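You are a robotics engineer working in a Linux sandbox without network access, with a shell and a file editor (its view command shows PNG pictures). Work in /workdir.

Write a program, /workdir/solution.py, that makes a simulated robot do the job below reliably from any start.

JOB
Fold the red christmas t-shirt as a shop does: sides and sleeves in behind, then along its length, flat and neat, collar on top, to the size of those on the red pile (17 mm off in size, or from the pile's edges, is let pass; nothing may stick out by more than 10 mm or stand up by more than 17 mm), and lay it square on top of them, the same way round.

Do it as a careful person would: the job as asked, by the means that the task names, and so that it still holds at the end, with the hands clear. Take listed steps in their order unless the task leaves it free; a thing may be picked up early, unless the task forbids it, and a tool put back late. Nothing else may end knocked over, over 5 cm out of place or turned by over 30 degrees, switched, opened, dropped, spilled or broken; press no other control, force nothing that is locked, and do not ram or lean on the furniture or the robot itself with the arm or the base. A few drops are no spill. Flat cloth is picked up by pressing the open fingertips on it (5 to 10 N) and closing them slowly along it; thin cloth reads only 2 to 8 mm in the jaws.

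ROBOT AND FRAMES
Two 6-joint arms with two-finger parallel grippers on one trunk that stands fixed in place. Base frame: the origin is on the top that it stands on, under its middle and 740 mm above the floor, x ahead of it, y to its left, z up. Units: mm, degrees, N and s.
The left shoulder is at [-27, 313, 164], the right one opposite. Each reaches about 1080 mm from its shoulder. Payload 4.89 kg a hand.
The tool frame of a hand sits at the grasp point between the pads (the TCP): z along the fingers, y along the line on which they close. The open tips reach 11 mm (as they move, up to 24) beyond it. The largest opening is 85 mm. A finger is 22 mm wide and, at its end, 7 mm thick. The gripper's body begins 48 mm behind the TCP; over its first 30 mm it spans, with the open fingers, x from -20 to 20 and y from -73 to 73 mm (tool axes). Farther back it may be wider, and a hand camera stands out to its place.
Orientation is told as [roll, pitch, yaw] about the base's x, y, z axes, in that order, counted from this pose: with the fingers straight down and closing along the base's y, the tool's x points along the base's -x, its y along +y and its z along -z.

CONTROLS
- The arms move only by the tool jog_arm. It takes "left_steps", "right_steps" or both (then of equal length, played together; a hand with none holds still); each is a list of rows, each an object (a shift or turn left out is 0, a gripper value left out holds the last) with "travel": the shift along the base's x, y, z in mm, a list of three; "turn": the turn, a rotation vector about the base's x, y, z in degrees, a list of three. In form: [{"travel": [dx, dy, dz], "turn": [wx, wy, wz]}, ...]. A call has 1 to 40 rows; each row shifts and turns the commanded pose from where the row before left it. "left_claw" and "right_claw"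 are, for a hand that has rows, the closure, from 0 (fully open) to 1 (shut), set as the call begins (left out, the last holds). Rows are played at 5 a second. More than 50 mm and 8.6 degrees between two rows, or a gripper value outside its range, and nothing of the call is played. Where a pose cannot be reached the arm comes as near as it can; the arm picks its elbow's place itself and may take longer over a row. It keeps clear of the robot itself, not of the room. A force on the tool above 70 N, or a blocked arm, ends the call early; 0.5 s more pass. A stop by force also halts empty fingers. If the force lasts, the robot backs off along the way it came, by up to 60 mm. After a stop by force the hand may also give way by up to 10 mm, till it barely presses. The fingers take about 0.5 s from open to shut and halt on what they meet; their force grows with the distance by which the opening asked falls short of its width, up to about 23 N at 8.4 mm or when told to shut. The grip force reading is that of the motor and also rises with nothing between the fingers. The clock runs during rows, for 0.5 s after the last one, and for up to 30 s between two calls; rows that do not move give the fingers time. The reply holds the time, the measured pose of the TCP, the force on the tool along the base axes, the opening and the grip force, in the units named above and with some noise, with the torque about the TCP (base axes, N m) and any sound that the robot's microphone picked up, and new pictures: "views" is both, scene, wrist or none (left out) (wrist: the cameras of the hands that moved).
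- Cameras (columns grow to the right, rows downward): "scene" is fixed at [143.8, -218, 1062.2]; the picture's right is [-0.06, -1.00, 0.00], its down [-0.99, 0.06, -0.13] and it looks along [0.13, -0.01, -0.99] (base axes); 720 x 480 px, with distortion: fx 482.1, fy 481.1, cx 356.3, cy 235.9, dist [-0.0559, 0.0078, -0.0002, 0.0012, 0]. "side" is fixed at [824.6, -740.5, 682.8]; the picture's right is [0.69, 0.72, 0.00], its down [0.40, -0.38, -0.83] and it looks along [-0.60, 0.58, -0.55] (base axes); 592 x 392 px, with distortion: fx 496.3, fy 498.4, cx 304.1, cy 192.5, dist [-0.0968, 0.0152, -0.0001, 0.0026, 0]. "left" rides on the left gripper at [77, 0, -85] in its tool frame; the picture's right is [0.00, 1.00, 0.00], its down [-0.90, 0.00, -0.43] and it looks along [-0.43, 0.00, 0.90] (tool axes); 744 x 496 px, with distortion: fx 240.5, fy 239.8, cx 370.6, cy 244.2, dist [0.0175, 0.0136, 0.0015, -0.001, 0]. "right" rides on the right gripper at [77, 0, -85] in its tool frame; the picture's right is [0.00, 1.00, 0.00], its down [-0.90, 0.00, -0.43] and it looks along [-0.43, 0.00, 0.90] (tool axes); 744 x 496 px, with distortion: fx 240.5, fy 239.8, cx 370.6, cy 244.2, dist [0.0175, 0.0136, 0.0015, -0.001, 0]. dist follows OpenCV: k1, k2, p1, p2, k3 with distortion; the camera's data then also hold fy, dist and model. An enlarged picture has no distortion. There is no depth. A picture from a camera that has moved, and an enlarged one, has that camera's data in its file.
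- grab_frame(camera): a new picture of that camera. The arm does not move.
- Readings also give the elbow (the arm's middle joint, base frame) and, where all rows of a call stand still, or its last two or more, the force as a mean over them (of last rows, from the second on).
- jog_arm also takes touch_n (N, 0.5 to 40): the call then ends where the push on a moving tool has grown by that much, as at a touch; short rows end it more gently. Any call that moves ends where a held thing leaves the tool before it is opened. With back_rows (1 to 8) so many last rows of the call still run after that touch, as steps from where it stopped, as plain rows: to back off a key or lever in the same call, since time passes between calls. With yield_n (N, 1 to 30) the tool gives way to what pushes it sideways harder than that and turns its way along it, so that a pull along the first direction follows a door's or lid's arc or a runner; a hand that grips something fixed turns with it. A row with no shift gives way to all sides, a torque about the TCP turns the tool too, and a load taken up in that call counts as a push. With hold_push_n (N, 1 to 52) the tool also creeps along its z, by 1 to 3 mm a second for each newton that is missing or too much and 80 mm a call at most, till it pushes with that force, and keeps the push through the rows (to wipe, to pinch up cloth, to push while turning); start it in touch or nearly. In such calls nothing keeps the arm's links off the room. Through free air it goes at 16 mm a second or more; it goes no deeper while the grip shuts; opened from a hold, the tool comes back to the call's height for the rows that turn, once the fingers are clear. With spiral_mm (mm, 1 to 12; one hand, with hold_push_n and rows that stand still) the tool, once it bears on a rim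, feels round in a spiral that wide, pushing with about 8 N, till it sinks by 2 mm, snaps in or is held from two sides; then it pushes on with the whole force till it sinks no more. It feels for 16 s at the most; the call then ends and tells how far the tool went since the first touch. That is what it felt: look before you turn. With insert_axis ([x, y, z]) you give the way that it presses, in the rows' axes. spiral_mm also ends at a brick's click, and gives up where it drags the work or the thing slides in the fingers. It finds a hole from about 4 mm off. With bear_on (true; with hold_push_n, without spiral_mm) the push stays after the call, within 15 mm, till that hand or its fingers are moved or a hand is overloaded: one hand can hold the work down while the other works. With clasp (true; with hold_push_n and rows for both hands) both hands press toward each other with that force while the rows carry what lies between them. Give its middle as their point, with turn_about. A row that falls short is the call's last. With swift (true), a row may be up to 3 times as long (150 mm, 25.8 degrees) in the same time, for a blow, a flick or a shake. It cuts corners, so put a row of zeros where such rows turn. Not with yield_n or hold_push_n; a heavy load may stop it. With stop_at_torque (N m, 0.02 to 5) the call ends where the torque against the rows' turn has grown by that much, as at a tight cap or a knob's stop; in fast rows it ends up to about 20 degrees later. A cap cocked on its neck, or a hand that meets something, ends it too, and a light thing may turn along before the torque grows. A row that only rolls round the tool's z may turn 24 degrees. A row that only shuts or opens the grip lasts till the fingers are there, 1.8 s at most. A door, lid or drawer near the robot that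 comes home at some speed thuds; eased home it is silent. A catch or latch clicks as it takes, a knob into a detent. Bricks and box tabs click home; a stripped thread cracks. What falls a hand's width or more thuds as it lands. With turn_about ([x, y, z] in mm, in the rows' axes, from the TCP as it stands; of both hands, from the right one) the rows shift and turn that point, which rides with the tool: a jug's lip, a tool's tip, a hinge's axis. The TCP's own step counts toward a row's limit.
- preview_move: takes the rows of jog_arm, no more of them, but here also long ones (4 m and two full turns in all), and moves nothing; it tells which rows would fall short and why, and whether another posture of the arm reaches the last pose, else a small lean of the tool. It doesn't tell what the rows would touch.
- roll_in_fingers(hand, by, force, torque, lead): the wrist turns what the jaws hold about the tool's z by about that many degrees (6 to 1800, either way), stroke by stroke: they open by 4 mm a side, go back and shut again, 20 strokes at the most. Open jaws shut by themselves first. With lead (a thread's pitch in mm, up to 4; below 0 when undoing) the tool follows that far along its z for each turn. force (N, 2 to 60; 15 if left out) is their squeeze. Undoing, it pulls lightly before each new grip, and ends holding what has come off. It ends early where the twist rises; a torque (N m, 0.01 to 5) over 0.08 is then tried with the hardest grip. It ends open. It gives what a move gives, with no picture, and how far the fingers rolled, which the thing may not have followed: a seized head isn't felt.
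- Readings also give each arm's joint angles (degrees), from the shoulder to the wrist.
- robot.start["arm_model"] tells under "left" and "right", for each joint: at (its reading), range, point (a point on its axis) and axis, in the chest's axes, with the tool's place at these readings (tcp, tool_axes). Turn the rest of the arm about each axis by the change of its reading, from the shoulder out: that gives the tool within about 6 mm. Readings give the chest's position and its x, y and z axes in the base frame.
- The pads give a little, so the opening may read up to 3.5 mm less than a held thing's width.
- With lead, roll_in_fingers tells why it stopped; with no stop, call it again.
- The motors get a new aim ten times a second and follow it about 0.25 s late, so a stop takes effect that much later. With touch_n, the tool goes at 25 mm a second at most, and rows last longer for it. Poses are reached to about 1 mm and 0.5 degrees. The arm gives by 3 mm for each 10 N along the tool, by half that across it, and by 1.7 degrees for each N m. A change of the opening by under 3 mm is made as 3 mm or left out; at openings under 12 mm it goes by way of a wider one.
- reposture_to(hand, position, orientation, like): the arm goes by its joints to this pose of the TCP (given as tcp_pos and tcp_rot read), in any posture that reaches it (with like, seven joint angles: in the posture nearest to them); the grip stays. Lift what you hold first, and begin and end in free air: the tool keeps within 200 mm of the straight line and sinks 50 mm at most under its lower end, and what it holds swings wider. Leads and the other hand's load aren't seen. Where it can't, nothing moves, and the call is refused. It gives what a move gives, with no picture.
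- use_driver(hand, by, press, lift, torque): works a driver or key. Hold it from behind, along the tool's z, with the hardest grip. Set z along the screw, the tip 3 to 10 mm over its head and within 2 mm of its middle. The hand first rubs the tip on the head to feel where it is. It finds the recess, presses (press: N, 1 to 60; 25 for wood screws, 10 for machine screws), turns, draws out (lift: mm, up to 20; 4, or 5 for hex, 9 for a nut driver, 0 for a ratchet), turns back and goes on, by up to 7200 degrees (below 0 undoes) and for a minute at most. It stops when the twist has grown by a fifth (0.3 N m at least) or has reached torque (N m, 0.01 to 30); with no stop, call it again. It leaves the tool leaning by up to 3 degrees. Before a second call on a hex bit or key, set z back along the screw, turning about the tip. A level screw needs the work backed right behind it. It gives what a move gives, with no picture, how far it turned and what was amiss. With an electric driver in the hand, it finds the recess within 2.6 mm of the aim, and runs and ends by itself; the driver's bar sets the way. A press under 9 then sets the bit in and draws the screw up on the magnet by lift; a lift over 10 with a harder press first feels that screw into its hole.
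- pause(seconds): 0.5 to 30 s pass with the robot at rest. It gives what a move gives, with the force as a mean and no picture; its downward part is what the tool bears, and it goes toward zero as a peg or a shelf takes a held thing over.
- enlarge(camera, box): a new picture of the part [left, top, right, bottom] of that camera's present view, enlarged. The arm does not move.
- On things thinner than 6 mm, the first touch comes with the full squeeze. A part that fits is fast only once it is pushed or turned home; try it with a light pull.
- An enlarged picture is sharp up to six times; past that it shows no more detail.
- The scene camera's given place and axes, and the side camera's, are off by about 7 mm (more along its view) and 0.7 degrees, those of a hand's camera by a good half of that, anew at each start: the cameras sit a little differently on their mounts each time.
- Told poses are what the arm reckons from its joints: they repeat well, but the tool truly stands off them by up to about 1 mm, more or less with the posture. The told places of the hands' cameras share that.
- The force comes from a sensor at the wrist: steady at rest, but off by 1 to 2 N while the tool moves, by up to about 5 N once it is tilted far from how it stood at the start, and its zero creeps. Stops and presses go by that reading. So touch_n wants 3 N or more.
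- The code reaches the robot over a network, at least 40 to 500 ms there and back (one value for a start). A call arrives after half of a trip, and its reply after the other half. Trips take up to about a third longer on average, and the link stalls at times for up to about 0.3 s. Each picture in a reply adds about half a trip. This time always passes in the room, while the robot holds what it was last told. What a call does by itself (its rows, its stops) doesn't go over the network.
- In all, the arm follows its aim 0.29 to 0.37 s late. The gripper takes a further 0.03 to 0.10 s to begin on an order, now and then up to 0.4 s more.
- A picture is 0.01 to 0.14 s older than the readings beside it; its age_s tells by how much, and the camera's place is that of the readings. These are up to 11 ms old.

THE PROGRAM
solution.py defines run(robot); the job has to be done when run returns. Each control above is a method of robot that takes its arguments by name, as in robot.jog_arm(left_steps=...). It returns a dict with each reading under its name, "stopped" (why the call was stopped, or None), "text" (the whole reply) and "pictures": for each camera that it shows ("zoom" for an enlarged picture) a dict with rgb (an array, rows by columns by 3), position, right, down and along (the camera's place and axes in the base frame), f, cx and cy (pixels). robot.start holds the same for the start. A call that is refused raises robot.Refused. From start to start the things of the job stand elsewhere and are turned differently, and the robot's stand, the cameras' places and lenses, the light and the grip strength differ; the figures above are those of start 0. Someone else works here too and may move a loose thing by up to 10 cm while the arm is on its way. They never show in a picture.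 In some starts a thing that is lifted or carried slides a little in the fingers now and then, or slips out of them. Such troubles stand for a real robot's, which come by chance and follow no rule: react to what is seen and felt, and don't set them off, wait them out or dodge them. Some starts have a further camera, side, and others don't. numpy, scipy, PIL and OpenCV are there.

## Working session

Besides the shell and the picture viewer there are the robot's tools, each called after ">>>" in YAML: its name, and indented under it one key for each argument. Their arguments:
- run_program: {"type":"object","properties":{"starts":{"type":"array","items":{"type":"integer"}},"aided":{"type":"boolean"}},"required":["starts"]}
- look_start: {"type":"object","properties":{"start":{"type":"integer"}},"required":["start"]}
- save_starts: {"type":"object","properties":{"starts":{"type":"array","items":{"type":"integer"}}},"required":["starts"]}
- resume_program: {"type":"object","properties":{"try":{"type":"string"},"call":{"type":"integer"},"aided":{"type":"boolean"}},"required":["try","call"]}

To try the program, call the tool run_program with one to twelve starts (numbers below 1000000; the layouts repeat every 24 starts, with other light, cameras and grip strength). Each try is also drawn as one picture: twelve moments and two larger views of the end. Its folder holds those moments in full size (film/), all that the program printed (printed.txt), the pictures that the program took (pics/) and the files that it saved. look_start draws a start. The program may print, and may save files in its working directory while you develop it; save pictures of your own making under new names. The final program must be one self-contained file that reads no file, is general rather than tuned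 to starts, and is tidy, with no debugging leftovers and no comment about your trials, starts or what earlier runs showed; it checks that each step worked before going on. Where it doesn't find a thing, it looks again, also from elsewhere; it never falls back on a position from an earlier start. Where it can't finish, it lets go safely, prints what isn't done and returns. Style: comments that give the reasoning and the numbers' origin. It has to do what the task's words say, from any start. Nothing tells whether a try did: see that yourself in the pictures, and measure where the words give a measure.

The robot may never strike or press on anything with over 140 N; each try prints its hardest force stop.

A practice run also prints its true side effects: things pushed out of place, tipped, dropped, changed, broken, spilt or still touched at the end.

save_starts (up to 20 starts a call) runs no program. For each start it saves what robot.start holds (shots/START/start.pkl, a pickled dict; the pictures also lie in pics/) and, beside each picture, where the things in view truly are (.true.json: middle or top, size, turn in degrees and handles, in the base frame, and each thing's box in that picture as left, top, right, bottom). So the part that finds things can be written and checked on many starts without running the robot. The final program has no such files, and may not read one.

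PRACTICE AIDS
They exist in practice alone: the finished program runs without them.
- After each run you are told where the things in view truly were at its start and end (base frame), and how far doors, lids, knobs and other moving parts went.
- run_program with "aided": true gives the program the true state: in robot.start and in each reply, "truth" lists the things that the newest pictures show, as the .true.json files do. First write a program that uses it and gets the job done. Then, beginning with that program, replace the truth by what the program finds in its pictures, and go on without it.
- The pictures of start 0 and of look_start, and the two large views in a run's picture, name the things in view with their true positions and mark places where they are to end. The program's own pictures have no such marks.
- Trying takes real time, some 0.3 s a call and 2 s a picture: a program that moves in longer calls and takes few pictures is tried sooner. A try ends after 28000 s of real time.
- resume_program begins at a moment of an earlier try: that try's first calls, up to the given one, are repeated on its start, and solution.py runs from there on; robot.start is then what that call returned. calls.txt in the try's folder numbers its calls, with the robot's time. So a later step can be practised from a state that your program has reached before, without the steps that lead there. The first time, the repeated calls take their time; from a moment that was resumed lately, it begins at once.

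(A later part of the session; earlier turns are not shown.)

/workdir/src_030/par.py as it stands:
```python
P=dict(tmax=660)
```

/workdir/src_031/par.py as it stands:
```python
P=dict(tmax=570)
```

```bash
cd /workdir && f=runs/032_start160/log.txt; n=$(grep -n "no free way" $f | head -1 | cut -d: -f1); head -n $((n+14)) $f | tail -n 60 | grep -v "^    T" | cut -c1-420
```

```text
   pick_up/press 433.3 | [466,203,3,-10,19,7] F[0,-1,1] 66.3/0 | [349,235,-1,-10,-13,7] F[0,0,4] 66.6/2
   pick_up/press 434.5 | [466,203,2,-10,19,7] F[0,-1,4] 66.3/0 | [349,235,-2,-10,-13,7] F[0,-1,7] 66.6/2
   torque [np.float64(0.18), np.float64(-0.13)]
   carry/pick_up 435.8 | [466,203,2,-10,19,7] F[0,-1,4] 66.3/1 | [349,235,-2,-10,-12,10] F[0,0,8] 67.3/2
   torque [np.float64(0.16), np.float64(0.28)]
   pick_up/sweep 437.7 | [465,198,3,-10,19,7] F[0,2,4] 53.0/1 | [348,229,-1,-10,-12,10] F[-1,4,9] 56.1/3
   pick_up/sweep 439.6 | [464,192,4,-10,19,7] F[1,2,3] 43.5/1 | [347,224,0,-10,-12,10] F[0,2,9] 44.9/2
   pick_up/sweep 441.6 | [463,187,5,-10,19,7] F[1,0,3] 33.7/0 | [346,218,1,-10,-12,10] F[0,0,11] 32.0/1
   pick_up/sweep 443.4 | [463,181,6,-10,19,7] F[1,2,5] 22.1/1 | [345,213,2,-10,-12,10] F[-1,2,11] 22.4/2
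   pick_up/sweep 445.3 | [461,175,7,-10,19,7] F[0,2,9] 7.1/31 | [344,207,2,-10,-12,10] F[0,2,14] 8.5/18
   carry/pick_up 447.5 | [456,141,75,-10,16,0] F[0,0,0] 6.5/29 | [338,173,75,-10,-14,3] F[0,0,-1] 7.5/16
behind [7.1, 8.5] [6.5, 7.5] 66
   lay/carry 451.9 | [308,-52,242,36,19,28] F[0,-1,1] 6.5/28 | [210,-122,242,34,-44,21] F[0,0,0] 7.5/16
aside -39.2 0.0
    preview 28 left hand would fall short: row 15, 16, 17, 18 (row 15: the arm can't take that pose from this posture; short by 2.0 mm and 9.0 degrees; another posture of the arm reaches the last pose)
    preview 28 left hand would fall short: row 14, 15, 16, 17, 18, 19 (row 14: the arm can't take that pose from this posture; short by 1.0 mm and 5.0 degrees; another posture of the arm reaches the last pose)
   lay/carry 458.2 | [157,-156,235,79,69,58] F[1,-5,4] 6.5/29 | [138,-279,239,10,-69,13] F[0,5,0] 8.2/17
   lay/carry 467.5 | [303,-218,73,81,-1,41] F[1,-1,3] 6.5/28 | [288,-342,70,81,34,7] F[-1,1,0] 6.5/12
   lay/carry 469.8 | [303,-218,73,81,-1,41] F[0,0,3] 6.5/28 | [288,-342,70,81,34,7] F[-1,1,0] 6.5/12
   carry/release 471.7 | [303,-218,73,81,-1,41] F[1,0,2] 30.3/0 | [288,-342,70,81,34,7] F[-1,0,0] 30.3/0
   carry/release 474.6 | [357,-227,123,81,-1,41] F[1,0,1] 30.3/0 | [342,-350,120,81,34,7] F[-1,0,0] 30.3/0
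    preview 22 left hand would fall short: row 12, 13, 14, 15, 16, 17, 18, 19, 20, 21, 22 (row 12: joint 4 at its end (1 is at the shoulder); short by 28.0 mm and 1.0 degrees; another posture of the arm reaches the last pose)
    preview 22 left hand would fall short: row 12, 13, 14, 15, 16, 17, 18, 19, 20, 21, 22 (row 12: joint 4 at its end (1 is at the shoulder); short by 38.0 mm and 2.0 degrees; another posture of the arm reaches the last pose)
    preview 22 left hand would fall short: row 11, 12, 13, 14, 15, 16, 17, 18, 19, 20, 21, 22 (row 11: joint 4 at its end (1 is at the shoulder); short by 11.0 mm and 1.0 degrees; another posture of the arm reaches the last pose)
    preview 23 left hand would fall short: row 8, 9, 10, 11, 12, 13, 14, 15, 16, 18, 19, 20, 21, 23 (row 8: joint 4 at its end (1 is at the shoulder); short by 21.0 mm and 1.0 degrees; another posture of the arm reaches the last pose)
    preview 23 left hand would fall short: row 8, 9, 10, 11, 12, 13, 14, 15, 16, 18, 20, 22 (row 8: joint 4 at its end (1 is at the shoulder); short by 29.0 mm and 2.0 degrees; another posture of the arm reaches the last pose)
    preview 23 left hand would fall short: row 8, 9, 10, 11, 12, 13, 14, 15, 16, 18, 20, 22 (row 8: joint 4 at its end (1 is at the shoulder); short by 38.0 mm and 2.0 degrees; another posture of the arm reaches the last pose)
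    preview 31 left hand would fall short: row 11, 12, 13, 14, 15, 16, 17, 18, 19, 20 (row 11: joint 4 at its end (1 is at the shoulder); short by 20.0 mm and 0.0 degrees; another posture of the arm reaches the last pose)
    preview 31 left hand would fall short: row 11, 12, 13, 14, 15, 16, 17, 18, 19, 20 (row 11: joint 4 at its end (1 is at the shoulder); short by 26.0 mm and 1.0 degrees; another posture of the arm reaches the last pose)
    preview 31 left hand would fall short: row 11, 12, 13, 14, 15, 16, 17, 18, 19, 20 (row 11: joint 4 at its end (1 is at the shoulder); short by 33.0 mm and 1.0 degrees; another posture of the arm reaches the last pose)
TROUBLE there is no free way ['square_up:1969', '__init__:1895', 'look:994', 'way_to:420']
layouts [330, -110] [0.17, 0.98]
    preview 15 left hand would fall short: row 5, 6, 7, 8, 9, 10, 11, 12, 13, 14, 15 (row 5: joint 4 at its end (1 is at the shoulder); short by 9.0 mm and 2.0 degrees; another posture of the arm reaches the last pose)
    preview 15 left hand would fall short: row 5, 6, 7, 8, 9, 10, 11, 12, 13, 14, 15 (row 5: joint 4 at its end (1 is at the shoulder); short by 9.0 mm and 2.0 degrees; another posture of the arm reaches the last pose)
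    preview 15 left hand would fall short: row 5, 6, 7, 8, 9, 10, 11, 12, 13, 14, 15 (row 5: joint 4 at its end (1 is at the shoulder); short by 9.0 mm and 2.0 degrees; another posture of the arm reaches the last pose)
    preview 16 left hand would fall short: row 4, 5, 6, 7, 8, 9, 10, 11, 12, 13, 14, 15, 16 (row 4: joint 4 at its end (1 is at the shoulder); short by 11.0 mm and 2.0 degrees; another posture of the arm reaches the last pose)
    preview 16 left hand would fall short: row 4, 5, 6, 7, 8, 9, 10, 11, 12, 13, 14, 15, 16 (row 4: joint 4 at its end (1 is at the shoulder); short by 11.0 mm and 2.0 degrees; another posture of the arm reaches the last pose)
    preview 16 left hand would fall short: row 4, 5, 6, 7, 8, 9, 10, 11, 12, 13, 14, 15, 16 (row 4: joint 4 at its end (1 is at the shoulder); short by 11.0 mm and 2.0 degrees; another posture of the arm reaches the last pose)
    preview 37 left hand would fall short: row 10, 11, 12, 13, 14, 15, 16, 17, 18, 19, 20, 21, 22, 23, 24, 27, 28, 29, 30, 31, 32, 33, 34, 35, 36, 37 (row 10: joint 4 at its end (1 is at the shoulder); short by 31.0 mm and 1.0 degrees; another posture of the arm reaches the last pose)
    preview 38 left hand would fall short: row 11, 12, 13, 14, 15, 16, 17, 18, 19, 20, 21, 22, 23, 24, 25, 28, 29, 30, 31, 32, 33, 34, 35, 36, 37, 38 (row 11: joint 4 at its end (1 is at the shoulder); short by 38.0 mm and 1.0 degrees; another posture of the arm reaches the last pose)
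    preview 38 left hand would fall short: row 11, 12, 13, 14, 15, 16, 17, 18, 19, 20, 21, 22, 23, 24, 25, 28, 29, 30, 31, 32, 33, 34, 35, 36, 37, 38 (row 11: joint 4 at its end (1 is at the shoulder); short by 43.0 mm and 2.0 degrees; another posture of the arm reaches the last pose)
TROUBLE there is no free way ['shirt:1126', 'look:994', 'way_to:420']
    preview 15 left hand would fall short: row 5, 6, 7, 8, 9, 10, 11, 12, 13, 14, 15 (row 5: joint 4 at its end (1 is at the shoulder); short by 9.0 mm and 2.0 degrees; another posture of the arm reaches the last pose)
    preview 15 left hand would fall short: row 5, 6, 7, 8, 9, 10, 11, 12, 13, 14, 15 (row 5: joint 4 at its end (1 is at the shoulder); short by 9.0 mm and 2.0 degrees; another posture of the arm reaches the last pose)
    preview 15 left hand would fall short: row 5, 6, 7, 8, 9, 10, 11, 12, 13, 14, 15 (row 5: joint 4 at its end (1 is at the shoulder); short by 9.0 mm and 2.0 degrees; another posture of the arm reaches the last pose)
```

```bash
cd /workdir && ls && wc -l src/* && cat build.sh && cat rep.sh
```

```text
arm.py
build.sh
coll.py
dbg.py
dry.sh
ds.py
e1.py
e10.py
e11.py
e12.py
e13.py
e14.py
e2.py
e3.py
e4.py
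e5.py
e6.py
e7.py
e8.py
e9.py
e_.py
ed.py
fake.py
fit.pkl
fit0.py
fit1.py
fit2.py
last.sh
lg.py
lib0.py
lib1.py
lib2.py
mont.py
pics
rep.sh
runs
sheet.py
shots
solution.py
solution_024.py
src
src_018
src_020
src_023
src_024
src_027
src_028
src_029
src_030
src_031
src_032
start0
t1.py
t10.py
t11.py
t12.py
t13.py
t14.py
t15.py
t16.py
t17.py
t18.py
t19.py
t2.py
t20.py
t21.py
t22.py
t23.py
t24.py
t25.py
t26.py
t27.py
t28.py
t29.py
t3.py
t31.py
t32.py
t33.py
t34.py
t4.py
t5.py
t6.py
t7.py
t8.py
t9.py
tr.sh
util.py
v
    50 src/a_head.py
   205 src/b_arm.py
   315 src/c_move.py
   322 src/d_see.py
    57 src/dev.py
   174 src/e_table.py
   298 src/f_spread.py
   300 src/g_fold.py
   249 src/g_stack.py
    54 src/h_job.py
     1 src/par.py
     7 src/z_dev.py
  2032 total
cd /workdir/src; for f in a_head.py b_arm.py c_move.py d_see.py dev.py par.py e_table.py f_spread.py g_fold.py g_stack.py h_job.py z_dev.py; do cat $f; echo; echo; done > ../solution.py
r=$1; shift; for k in "$@"; do echo "== $k"; grep -E "^(${PAT:-strip|packet|behind|inspect|TRUTH|nudge|TROUBLE|EXC})" runs/${r}_start$k/log.txt | sed -E 's/^(strip [^]]*\]).*/\1/; s/^(packet [^]]*\] [^]]*\] [^]]*\]).*/\1/; s/ pile err.*//; s/^(TROUBLE.{50}).*/\1/' | cut -c1-150; done
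```

```bash
cd /workdir && cat src/a_head.py src/b_arm.py src/c_move.py
```

```text
import contextlib
import itertools
from collections import namedtuple

import cv2
import numpy as np
from scipy import ndimage, optimize, spatial, stats
from scipy.spatial.transform import Rotation

HANDS = ("left", "right")
UP = np.array([0.0, 0.0, 1.0])


class Trouble(Exception):
    """A step did not work; the caller looks again and decides anew."""


class Missed(Trouble):
    """The fingers caught no cloth and have left it as it lay."""


class Unseen(Trouble):
    """The shirt is nowhere on the table."""


def unit(v):
    v = np.asarray(v, float)
    return v / (np.linalg.norm(v, axis=-1, keepdims=True) + 1e-9)


def heading(degrees):
    return np.stack([np.cos(np.radians(degrees)), np.sin(np.radians(degrees))], -1)


def angle(v):
    return np.degrees(np.arctan2(v[..., 1], v[..., 0]))


def wrap(degrees):
    return (degrees + 180) % 360 - 180


def across(v):
    """v turned a quarter turn anticlockwise."""
    return np.stack([-v[..., 1], v[..., 0]], -1)


def length(v):
    return np.linalg.norm(v, axis=-1)


# ---------------------------------------------------------------------------
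# The arms' shape. A hand's pose is six numbers: the place of the shut
# fingertips, the yaw, and the lean (degrees towards x and y) of the wrist.
# ---------------------------------------------------------------------------

TIP = 24.0                      # shut fingertips beyond the TCP (data sheet)
BASES = np.array([[60.0, 420.0, 0.0], [60.0, -420.0, 0.0]])
# Link lengths as robot.start["arm_model"] gives them.
SHOULDER_Z, UPPER_ARM, FOREARM, WRIST_OFFSET, WRIST_LINK, TOOL_LINK = 164, 425, 392.2, 133.3, 100, 242


def tool_axes(pose):
    yaw, lean = np.radians(pose[..., 3]), np.radians(pose[..., 4:6])
    tilt = length(lean)[..., None] + 1e-9
    k = np.concatenate([across(lean), 0 * tilt], -1) / tilt

    def tilted(x, y):
        v = np.stack([x, y, 0 * x], -1)
        along = (k * v).sum(-1, keepdims=True)
        return v * np.cos(tilt) + np.cross(k, v) * np.sin(tilt) + k * along * (1 - np.cos(tilt))

    x, y = tilted(-np.cos(yaw), -np.sin(yaw)), tilted(-np.sin(yaw), np.cos(yaw))
    return x, y, np.cross(x, y)


def tcp_frame(pose):
    """The TCP's place, and its turn counted from the fingers-down pose."""
    x, y, z = tool_axes(pose)
    return pose[..., :3] - TIP * z, Rotation.from_matrix(np.stack([-x, y, -z], -1))


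# Each link is a row of balls: (name, radius, count). The radii are those at
# which preview_move begins to report that the arm would meet the robot.
LINKS = [("shoulder", 90, 2), ("upper", 70, 8), ("elbow", 55, 3), ("forearm", 48, 9),
         ("wrist1", 44, 4), ("wrist2", 44, 3), ("wrist3", 44, 3), ("body", 38, 2),
         ("knuckles", 15, 5), ("finger", 11, 3), ("finger", 11, 3), ("camera", 15, 2),
         ("load", 0, 3)]
BALL_LINK = np.array([name for name, _, n in LINKS for _ in range(n)])
BALL_RADIUS = np.array([float(r) for _, r, n in LINKS for _ in range(n)])
# The robot's fixed parts: both bases, and the foot, bracket and pole between them.
STAND = [((60, 420, 20), (60, 420, 175), 100, 3), ((60, -420, 20), (60, -420, 175), 100, 3),
         ((0, 0, 10), (0, 0, 50), 55, 2), ((-80, 0, 78), (25, 0, 78), 28, 4),
         ((-8, 0, 80), (-200, 0, 790), 38, 18)]
STAND_BALLS = np.concatenate([np.linspace(a, b, n) for a, b, _, n in STAND])
STAND_RADIUS = np.array([float(r) for _, _, r, n in STAND for _ in range(n)])


def arm_shape(hand, pose, gap):
    """The arm's balls, and how far (about mm) its joints are from their ends."""
    x, y, z = tool_axes(pose)
    side = (-1, 1)[hand]
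    tcp = pose[..., :3] - TIP * z
    wrist3 = tcp - TOOL_LINK * z
    out = (wrist3 - BASES[hand])[..., :2]
    swing = angle(out) - side * np.degrees(np.arcsin(np.minimum(WRIST_OFFSET / length(out), 1)))
    ahead = np.concatenate([heading(swing), 0 * swing[..., None]], -1)
    inward = side * np.cross(UP, ahead)
    link = unit(side * np.cross(z, inward))
    wrist2 = wrist3 - WRIST_LINK * link
    shoulder = BASES[hand] + SHOULDER_Z * UP + 0 * tcp
    far, high = ((wrist2 - shoulder) * ahead).sum(-1), (wrist2 - shoulder)[..., 2]
    reach = np.hypot(far, high)
    rise = np.arctan2(high, far) + np.arccos(np.clip(
        (UPPER_ARM ** 2 + reach ** 2 - FOREARM ** 2) / (2 * UPPER_ARM * reach), -1, 1))
    elbow = shoulder + UPPER_ARM * (np.cos(rise)[..., None] * ahead + np.sin(rise)[..., None] * UP)
    wrist1 = wrist2 - WRIST_OFFSET * inward
    roll = np.degrees(np.arctan2(-(y * link).sum(-1), -(x * link).sum(-1)))
    roll = pose[..., 3] - swing + wrap(roll - pose[..., 3] + swing)
    knuckle, finger, end = (42 + 18 * gap / 85) * y, (gap / 2 + 6) * y, (12 - 12 * gap / 85) * z
    ends = [(shoulder + 70 * inward, shoulder + 142 * inward),
            (shoulder + 138 * inward, elbow + 138 * inward),
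            (elbow + 150 * inward, elbow + 7 * inward), (elbow + 7 * inward, wrist1 + 7 * inward),
            (wrist1 - 10 * inward, wrist2), (wrist2 - 20 * link, wrist3 - 30 * link),
            (wrist3 - 15 * z, tcp - 165 * z), (tcp - 130 * z, tcp - 95 * z),
            (tcp - 63 * z - knuckle, tcp - 63 * z + knuckle),
            (tcp - 35 * z + finger, tcp + end + finger), (tcp - 35 * z - finger, tcp + end - finger),
            (tcp + 80 * x - 92 * z, tcp + 50 * x - 110 * z), (pose[..., :3] - 40 * UP, pose[..., :3] - 140 * UP)]
    balls = np.concatenate([np.linspace(a, b, n, axis=-2) for (a, b), (_, _, n) in zip(ends, LINKS)], -2)
    # A nearly straight elbow is slow, and the last joint ends at 175 degrees.
    slack = np.stack([810 - reach, reach - 130, 2 * (172 - np.abs(roll)), 2 * (165 - np.abs(swing))], -1)
    return balls, slack


def least_distances(loaded):
    """For each ball of the arms, how near each ball of the robot may come.
    The load is the folded shirt that hangs under a hand."""
    n = len(BALL_RADIUS)
    least = np.tile(BALL_RADIUS, 2)[:, None] + np.r_[BALL_RADIUS, BALL_RADIUS, STAND_RADIUS]
    root, load = np.isin(BALL_LINK, ("shoulder", "upper")), BALL_LINK == "load"
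    arm = root | np.isin(BALL_LINK, ("elbow", "forearm"))
    hand = ~arm & ~load & (BALL_LINK != "wrist1")
    tested = np.zeros(least.shape, bool)
    tested[:n, n:2 * n] = np.outer(~load, ~load) | loaded * (np.outer(load, root) | np.outer(root, load))
    for k in (0, n):
        tested[k:k + n, k:k + n] = np.outer(hand | loaded * load, root)
        tested[k:k + n, 2 * n:] = (~root & ~load)[:, None]
    # Two arms that move together lag unequally; the long links sweep widest.
    least[:n, n:2 * n] += 10 + 25 * np.logical_or.outer(*[arm & ~root] * 2)
    least[np.tile(load, 2)] -= 12   # cloth needs none of the margin that the robot keeps
    return np.where(tested, least, -1e3)


LEAST = least_distances(False), least_distances(True)
MAY_TOUCH = np.tile(np.isin(BALL_LINK, ("finger", "load")), 2)


def crowding(poses, gaps, walls, loaded, margin):
    """For pairs of poses [n, 2, 6]: a penalty for links that come nearer than
    the margin to anything, its slope by each pose, and each pair's least room."""
    nudged = poses[None] + 0.1 * np.r_[np.zeros((1, 6)), np.eye(6)][:, None, None]
    shapes = [arm_shape(h, nudged[:, :, h], gaps[h]) for h in (0, 1)]
    balls = np.concatenate([s[0][0] for s in shapes], 1)
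    count, n = balls.shape[:2]
    others = np.concatenate([balls, np.broadcast_to(STAND_BALLS, (count,) + STAND_BALLS.shape)], 1)
    square = ((balls ** 2).sum(-1)[:, :, None] + (others ** 2).sum(-1)[:, None]
              - 2 * balls @ others.transpose(0, 2, 1))
    s, i, j = np.nonzero(square < np.maximum(LEAST[loaded] + margin, 0) ** 2 - 1e-3)
    apart = balls[s, i] - others[s, j]
    depth = LEAST[loaded][i, j] + margin - length(apart)
    push = np.zeros(others.shape)
    np.add.at(push, (s, i), -2 * depth[:, None] * unit(apart))
    np.add.at(push, (s, j), 2 * depth[:, None] * unit(apart))
    push, penalty, worst = push[:, :n], (depth ** 2).sum(), np.zeros(count)
    np.maximum.at(worst, s, depth)
    radius = np.tile(BALL_RADIUS, 2)
    for normal, offset in walls + [(-UP, 0.0)]:
        depth = np.maximum(balls @ normal + radius + margin - offset, 0)
        if normal[2]:
            depth[:, MAY_TOUCH] = 0
        push += 2 * depth[..., None] * normal
        penalty, worst = penalty + (depth ** 2).sum(), np.maximum(worst, depth.max(1))
    slope = np.zeros(poses.shape)
    for h, (moved, slack) in enumerate(shapes):
        depth = np.maximum(margin - slack[0], 0)
        penalty, worst = penalty + (depth ** 2).sum(), np.maximum(worst, depth.max(1))
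        slope[:, h] = 10 * (np.einsum("ksbx,sbx->sk", moved[1:] - moved[0], push[:, h * n // 2:(h + 1) * n // 2])
                            - np.einsum("ksb,sb->sk", slack[1:] - slack[0], 2 * depth))
    return penalty, slope, margin - worst


# How far a waypoint may give to make room, at the same cost each: mm in x, y,
# z, then degrees of yaw, of lean across and of lean along the closing line.
PINCHING = (0, 0, 0, 5, 12, 3)
TIPPING = (0, 0, 0, 10, 12, 3)
SLIDING = (0, 0, 0, 40, 15, 8)
HOLDING = (0, 0, 0, 5, 15, 15)
ALOFT = (0, 0, 0, 12, 30, 30)
VIEWING = (25, 25, 15, 15, 5, 5)
PASSING = (100, 100, 30, 60, 30, 30)
IDLE = (150, 150, 80, 90, 30, 30)


def at(place, z, yaw, lean=(0, 0), give=HOLDING):
    """A waypoint: a pose, followed by how far it may give."""
    return np.r_[place[0], place[1], z, yaw, lean, give].astype(float)


def make_room(way, gaps, walls, loaded=False, margin=14.0, behind=False):
    """Bend waypoints [n, 2, 12] as little as needed for the whole way to be
    free. Gives the poses, the cost of the bending and the least room."""
    wish, count = way[..., :6], len(way)
    basis = np.einsum("nhk,kl->nhkl", way[..., 6:], np.eye(6))
    basis[..., 4, 4:] = way[..., 10:11] * heading(wish[..., 3])
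    basis[..., 5, 4:] = way[..., 11:12] * heading(wish[..., 3] + 90)
    step = np.diff(wish, axis=0)
    travel = length(step[..., :3]) + 2 * length(step[..., 3:])
    along = np.concatenate([[0]] + [k + np.arange(1, m + 1) / m for k, m in
                                    enumerate(np.ceil(travel.max(1) / 70 + 0.1))])
    blend = np.maximum(1 - np.abs(along[:, None] - np.arange(count)), 0)
    # A change of 10 degrees in 100 mm costs as much as one unit of give.
    stiff = np.r_[0, 0, 0, 0.3, 1, 1] / (travel[..., None] + 10)

    def bent(x):
        return np.einsum("nhk,nhkl->nhl", x.reshape(count, 2, 6), basis)

    def cost(x):
        bend = bent(x)
        penalty, slope, _ = crowding(np.einsum("sn,nhk->shk", blend, wish + bend), gaps, walls, loaded, margin)
        slope = np.einsum("sn,shk->nhk", blend, slope) / 4
        change = np.diff(bend, axis=0)
        slope[1:] += 2 * stiff * change
        slope[:-1] -= 2 * stiff * change
        return (x @ x + penalty / 4 + (stiff * change ** 2).sum(),
                2 * x + np.einsum("nhl,nhkl->nhk", slope, basis).ravel())

    # Close to its own base an arm has to lean outwards, so the search starts there;
    # with a load, also towards the other arm, which swings the shoulder out of its way.
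    # Or the arm reaches round behind its base, and leaves the front to the other.
    out = wish[..., :2] - BASES[:, :2]
    lean = unit(out + (100, 0) - loaded * BASES[:, :2]) * np.maximum(300 + 50 * loaded - length(out), 0)[..., None] / 5
    if behind:
        close = np.clip((230 - length(out)) / 100, 0, 1)[..., None]
        lean += close * (np.sign(BASES[:, :2]) * (-22, -12) - lean) + close[:, ::-1] * (45, 0)
    first = np.zeros(wish.shape)
    first[..., 4:] = np.einsum("nhkl,nhl->nhk", basis[..., 4:, 4:], lean) / np.maximum(way[..., 10:], 15) ** 2
    first = first.ravel() if loaded else min(first.ravel(), 0 * first.ravel(), key=lambda x: cost(x)[0])
    best = optimize.minimize(cost, first, jac=True, method="L-BFGS-B",
                             options={"maxiter": 90, "ftol": 1e-4})
    poses = wish + bent(best.x)
    room = crowding(np.einsum("sn,nhk->shk", blend, poses), gaps, walls, loaded, margin)[2]
    if not way[0, :, 6:].any():     # from a tight place, any way that is no tighter will do
        room = room - min(room[0] - 1, 0)
    return poses, best.fun, room.min()

# ---------------------------------------------------------------------------
# Moving the arms
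# ---------------------------------------------------------------------------

OPEN = 85.0                     # the largest opening
CLEAR = 90.0                    # fingertips this high pass over any heap of one shirt
Choice = namedtuple("Choice", "cost way hands gap")


def parked(hand, yaw=0.0):
    """Out of the way: ahead of the arm's own base and above all cloth, and so
    far out that its shoulder is swung away from the table's middle."""
    return at((340, 1.35 * BASES[hand, 1]), 260, yaw, give=IDLE)


def lowest(pose, gap):
    """The z of a pose at which its fingers touch the table. A leaning fingertip
    (22 mm wide) touches with its corner, and open fingers are shorter than
    shut ones by about gap^2 / 900."""
    sideways, lengthways = np.abs(heading(pose[3] + np.array([0, 90])) @ np.radians(pose[4:6]))
    return 11 * sideways + (gap / 2 + 5) * lengthways - gap ** 2 / 900


class Arms:
    """Both arms, with the poses and openings that were last asked of them."""

    def __init__(self, robot):
        self.robot, self.reply = robot, robot.start
        self.poses, self.gaps, self.holding = np.zeros((2, 6)), [OPEN, OPEN], []
        self.walls, self.pile = [], None        # what to keep off, once it has been seen
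        self.read_back()

    def reading(self, hand, name):
        return np.asarray(self.reply[HANDS[hand] + "_" + name], float)

    def time(self):
        return self.reply["time_s"] - self.robot.start["time_s"]

    def leeway(self):
        """By how many mm the limits on a fold are eased. They lie some mm inside
        the job's own; after two whole tries, a near miss is rather kept than undone."""
        return max(self.time() - 900, 0) / 200

    def read_back(self):
        """Take the measured poses for the commanded ones."""
        for hand in (0, 1):
            turn = Rotation.from_euler("xyz", self.reading(hand, "tcp_rot"), degrees=True)
            back = turn.apply(UP)
            lean = unit(back[:2]) * np.degrees(np.arccos(min(back[2], 1)))
            yaw = (Rotation.from_rotvec([*across(lean), 0], degrees=True).inv() * turn).as_rotvec(degrees=True)[2]
            yaw = self.poses[hand, 3] + wrap(yaw - self.poses[hand, 3])
            self.poses[hand] = np.r_[self.reading(hand, "tcp_pos") - TIP * back, yaw, lean]

    def here(self, hand, shift=(0, 0, 0), give=HOLDING):
        return np.r_[self.poses[hand] + np.r_[shift, 0, 0, 0], give]

    @staticmethod
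    def rows(poses, step, turn_step):
        """Both hands' rows from the first pair of poses through the others."""
        rows, frames = [[], []], [tcp_frame(p) for p in poses[0]]
        for start, end in zip(poses, poses[1:]):
            change = end - start
            turn = np.abs(change[:, 3]) + length(change[:, 4:])
            count = int(np.ceil(max((length(change[:, :3]) + 0.45 * turn).max() / step, turn.max() / turn_step) - 0.001))
            for k in range(1, count + 1):
                for hand in (0, 1):
                    place, rot = tcp_frame(start[hand] + change[hand] * k / count)
                    rows[hand].append({"travel": (place - frames[hand][0]).tolist(),
                                       "turn": (rot * frames[hand][1].inv()).as_rotvec(degrees=True).tolist()})
                    frames[hand] = place, rot
        return rows

    def in_reach(self, poses):
        """Whether the robot's own check passes the way from here too."""
        for coarse in (1, 1.5, 2, 3, 5):
            left, right = self.rows([self.poses, *poses], 45 * coarse, 10 * coarse)
            if len(left) <= 40:
                break
        text = self.robot.preview_move(left_steps=left, right_steps=right)["text"] if left else ""
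        if "fall short" in text: log("    preview", len(left), text[:350])  # DEV
        return "fall short" not in text

    def plan(self, tracks):
        """A free way from here through {hand: waypoints}, and its cost. A hand
        without a track steps aside if it is empty and in the way."""
        count = len(next(iter(tracks.values())))
        way = []
        for hand in (0, 1):
            aside = HOLDING if hand in self.holding or self.poses[hand, 2] < CLEAR - 5 else (150, 150, 0, 90, 30, 30)
            way.append([self.here(hand, give=np.zeros(6))]
                       + list(tracks.get(hand, [self.here(hand, give=aside)] * count)))
        # The balls are only a likeness: where the robot objects, more room is left.
        for margin in (14, 26, 40):
            poses, cost, room = make_room(np.stack(way, 1), self.gaps, self.walls, False, margin)
            if room < 0:
                break
            if self.in_reach(poses[1:]):
                return poses[1:], cost
        raise Trouble("there is no free way")

    def play(self, poses, step=45, gaps=(), rest=0, mend=True, **options):
        """Go through pairs of poses, by at most `step` mm a row, with new
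        openings {hand: gap}; then stand still for `rest` rows."""
        for hand in gaps:
            self.gaps[hand] = gaps[hand]
        rows = [some + [{}] * max(rest, not some) for some in self.rows([self.poses, *poses], step, 8)]
        self.poses, short, poses = poses[-1].copy(), False, np.array(poses)
        for k in range(0, len(rows[0]), 40):
            for hand, name in enumerate(HANDS):
                options.update({name + "_steps": rows[hand][k:k + 40], name + "_claw": 1 - self.gaps[hand] / OPEN})
            self.reply = self.robot.jog_arm(**options)
            trace_reply(self)  # DEV
            short |= "out of reach" in self.reply["text"]
            if self.reply["stopped"]:
                self.read_back()
                if "touch_n" in options:
                    return
                if "left the tool" in self.reply["stopped"] and not self.holding:
                    # Cloth that clung to an empty finger has dropped off, as it should.
                    nearest = np.argmin(length(poses[..., :3] - self.poses[:, :3]).sum(1))
                    return self.play(poses[nearest:], step, rest=rest)
                raise Trouble("a move ended early: %s" % self.reply["stopped"])
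        if short:
            # Falling short on the way does no harm if the hands get there in the end.
            self.read_back()
            off = np.abs(self.poses - poses[-1]).max()
            log("short", self.poses - poses[-1])  # DEV
            if off > (25 if mend else 5):
                raise Trouble("a place is out of reach")
            if off > 2 and mend:
                self.play(poses[-1:], mend=False)

    def move(self, tracks, **options):
        self.play(self.plan(tracks)[0], **options)

    def shift(self, shifts, **options):
        """Short straight moves: {hand: [dx, dy, dz]}."""
        self.move({hand: [self.here(hand, shift)] for hand, shift in shifts.items()}, **options)

    def way_to(self, goals):
        """Poses by which empty hands go up, over and through {hand: waypoints};
        where that way is barred, they go higher or by their parking places."""
        rise = {h: self.here(h, (0, 0, max(0, CLEAR - self.poses[h, 2])), ALOFT) for h in goals}
        tries = []
        for detour in (0, 1, 2):
            tracks = {}
            for h, goal in goals.items():
                via = [np.r_[rise[h][:6] + (goal[0] - rise[h])[:6] * t, PASSING] for t in (1 / 3, 2 / 3)]
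                for point in via:
                    point[2], point[8] = max(point[2], CLEAR + 20) + 120 * (detour == 1), 0
                    if detour == 2:
                        point[:3] = parked(h)[:3]
                tracks[h] = [rise[h], *via, *goal]
            try:
                tries.append(self.plan(tracks))
            except Trouble:
                continue
            if tries[-1][1] < 20:
                break
        if not tries:
            raise Trouble("there is no free way")
        return min(tries, key=lambda found: found[1])[0]

    def choices(self, way, gap, orders=None, loaded=False, margin=14.0, behind=False):
        """Share out the tracks of a way [n, 1 or 2, 12] among the hands. The
        jaws close alike at yaws half a turn apart, so those are tried too.
        Gives each Choice that can be bent to be free, the least strained first."""
        way, choices = np.array(way), []
        for order in orders or ([(0, 1), (1, 0)] if way.shape[1] == 2 else [(0,), (1,)]):
            if len(order) == 2 and (way[:, order[1], 1] - way[:, order[0], 1]).max() > 150:
                continue            # the arms would cross
            turned = []
            for k, hand in enumerate(order):
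                options = [way[:, k] + np.eye(12)[3] * 180 * n for n in range(-3, 4)]
                turned.append([t for t in options if arm_shape(hand, t[:, :6], gap)[1][:, 2].min() > -70])
            for tracks in itertools.product(*turned):
                pairs = np.array([[self.here(h) if h in self.holding else parked(h) for h in (0, 1)]] * len(way))
                pairs[:, order] = np.stack(tracks, 1)
                pairs[..., :6], cost, room = make_room(pairs, [gap, gap], self.walls, loaded, margin, behind)
                if room >= 5:
                    cost += sum(abs(pairs[0, h, 3] - self.poses[h, 3]) for h in order) / 200
                    choices.append(Choice(cost, pairs, list(order), gap))
        return sorted(choices, key=lambda choice: choice.cost)

    def choose(self, way, gap, orders=None):
        for choice in self.choices(way, gap, orders):
            log("choice", choice.cost, choice.hands)  # DEV
            return choice
        raise Trouble("the hands can't reach there")

    def approach(self, choice):
        """Poses by which the hands come to the choice's first waypoints."""
        first, hands = choice.way[0], choice.hands
        goals = {h: [np.r_[first[h, :2], max(CLEAR, first[h, 2] + 60), first[h, 3:6], ALOFT], first[h]] for h in hands}
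        for other in {0, 1} - set(hands) - set(self.holding):
            goals[other] = [first[other]] * 2
        for hand in hands:
            self.gaps[hand] = choice.gap
        return self.way_to(goals)

    def press(self, choice, thickness=0.0, force=7.5):
        """Press the fingertips on the cloth at the choice's first waypoints."""
        hands, gap = choice.hands, choice.gap
        *over, last = self.approach(choice)

        def down_to(z):
            target = last.copy()
            for h in hands:
                target[h, 2] += z + thickness + lowest(last[h], gap)
            return target

        def pushes():
            return np.array([self.reading(h, "wrist_force")[2] for h in hands]) - zero

        # The sensor's zero shifts with the lean, which matters to a light press.
        way, zero = [*over, down_to(30), down_to(8), down_to(0)], 0
        if force < 5:
            self.play(way[:-2], rest=1)
            way, zero = way[-2:], pushes()
        self.play(way)
        # The arm gives 0.3 mm a newton. Loose cloth gives more and a leaning
        # finger may jam, so each step tells how long the next has to be.
        # Fingers that splay may hide the push, so they go no deeper than 12 N would take.
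        stiffness, floor = np.full(len(hands), 3.3), down_to(-thickness - 3.6)[hands, 2]
        for _ in range(12):
            before, depth_left = pushes(), self.poses[hands, 2] - floor
            good = ((before > 0.67 * force) | (depth_left < 0.3)) & (before < 1.5 * force)
            if good.all():
                return
            longest = np.minimum(np.where(before > 2.5, 1.6, 3), depth_left)
            step = np.where(good, 0, np.clip((force - before) / stiffness, -3, longest))
            target = self.poses.copy()
            target[hands, 2] -= step
            with contextlib.suppress(Trouble):      # a stop by force backs off by itself
                self.play([target])
            stiffness = np.clip(np.abs(pushes() - before) / (np.abs(step) + 0.01), 0.8, 20)

    def sweep(self, hands, gap, inward):
        """Shut the pressed jaws in short steps, while the hands follow so that
        one finger stands still and the other sweeps the cloth `inward` against it."""
        start = self.poses.copy()
        for opening in np.r_[np.arange(gap - 11, 14, -11), 0]:
            target = start.copy()
            target[hands, :3] += np.r_[inward * (gap - max(opening, 10)) / 2, (gap ** 2 - opening ** 2) / 900]
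            self.play([target], gaps={h: opening for h in hands}, rest=3 * (opening == 0))
        self.holding += hands

    def pinch(self, choice, outward, thickness=0.0, force=7.5):
        """Press and close; `outward` points from each hold to the cloth's edge."""
        hands, gap = choice.hands, choice.gap
        self.press(choice, thickness, force)
        target = self.poses.copy()
        target[hands, 2] += [lowest(target[h], 0) - lowest(target[h], gap) for h in hands]
        self.play([target], gaps={h: 0 for h in hands}, rest=3)
        self.holding += hands
        if not self.holds():
            self.release(30 * outward, gap, hands, 20)
            raise Missed("the fingers did not catch the cloth")

    def holds(self, least=0.8):
        # Empty jaws read 0; this cloth reads 1.5 mm or more.
        return all(self.reading(h, "finger_gap") > least for h in self.holding)

    def check_hold(self, least=0.8):
        if not self.holds(least):
            raise Trouble("the cloth has slipped from a hand")

    def follow(self, way, **options):
        """Carry the cloth through pairs of waypoints."""
        self.move(dict(enumerate(zip(*way))), **options)
        self.check_hold()

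    def stretch(self, most):
        """Draw the hands apart till the cloth is taut. Gives their distance."""
        apart = self.poses[0, :2] - self.poses[1, :2]
        shift = np.r_[unit(apart) * (most - length(apart)) / 2, 0]
        self.shift({0: shift, 1: -shift}, step=8, touch_n=3)
        self.read_back()
        self.check_hold()
        log("span", length(self.poses[0, :2] - self.poses[1, :2]))  # DEV
        return length(self.poses[0, :2] - self.poses[1, :2])

    def stroke(self, hand, shift):
        """As much of a low stroke as leaves the pile alone. The leading
        finger's corner stands 20 mm farther from the hand's middle than its pad."""
        shares = np.linspace(0, 1, 11)
        room = self.pile.distance(self.poses[hand, :2] + np.outer(shares, shift))
        free = (room >= min(self.gaps[hand] / 2 + 20, room[0])) | (room[0] < 0)
        return np.max(shares * free.cumprod()) * shift

    def release(self, wipe=None, gap=30.0, hands=None, rise=0.0):
        """Open a little, and rise clear. The edge that was held stands between
        the jaws; a low stroke of each hand by `wipe` lays it down first."""
        hands = list(self.holding if hands is None else hands)
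        self.holding = [h for h in self.holding if h not in hands]
        if hands:
            self.play([self.poses], gaps={h: gap for h in hands})
            strokes = {h: (0, 0) if wipe is None else self.stroke(h, wipe) for h in hands}
            self.move({h: [self.here(h, (*strokes[h], rise)), self.here(h, (*strokes[h], 50), ALOFT)] for h in hands}, step=14)

    def set_down(self, place):
        """After trouble: lower whatever is still held at a place, let go and rise."""
        self.read_back()
        holding = [h for h in self.holding if self.reading(h, "finger_gap") > 0.5]
        if holding and self.poses[holding, 2].max() > CLEAR:
            shift = place - self.poses[holding, :2].mean(0)
            for tracks in ({h: [self.here(h, (0, 0, max(0, 450 - self.poses[h, 2])), ALOFT),
                                self.here(h, (*shift, max(0, 450 - self.poses[h, 2])), ALOFT),
                                self.here(h, (*shift, CLEAR - self.poses[h, 2]), ALOFT)] for h in holding},
                           {h: [self.here(h, (0, 0, CLEAR - self.poses[h, 2]), PASSING)] for h in holding}):
                with contextlib.suppress(Trouble):
                    self.move(tracks)
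                    break
        with contextlib.suppress(Trouble):
            self.release(hands=[h for h in (0, 1) if h in self.holding or self.poses[h, 2] < CLEAR - 5])
```

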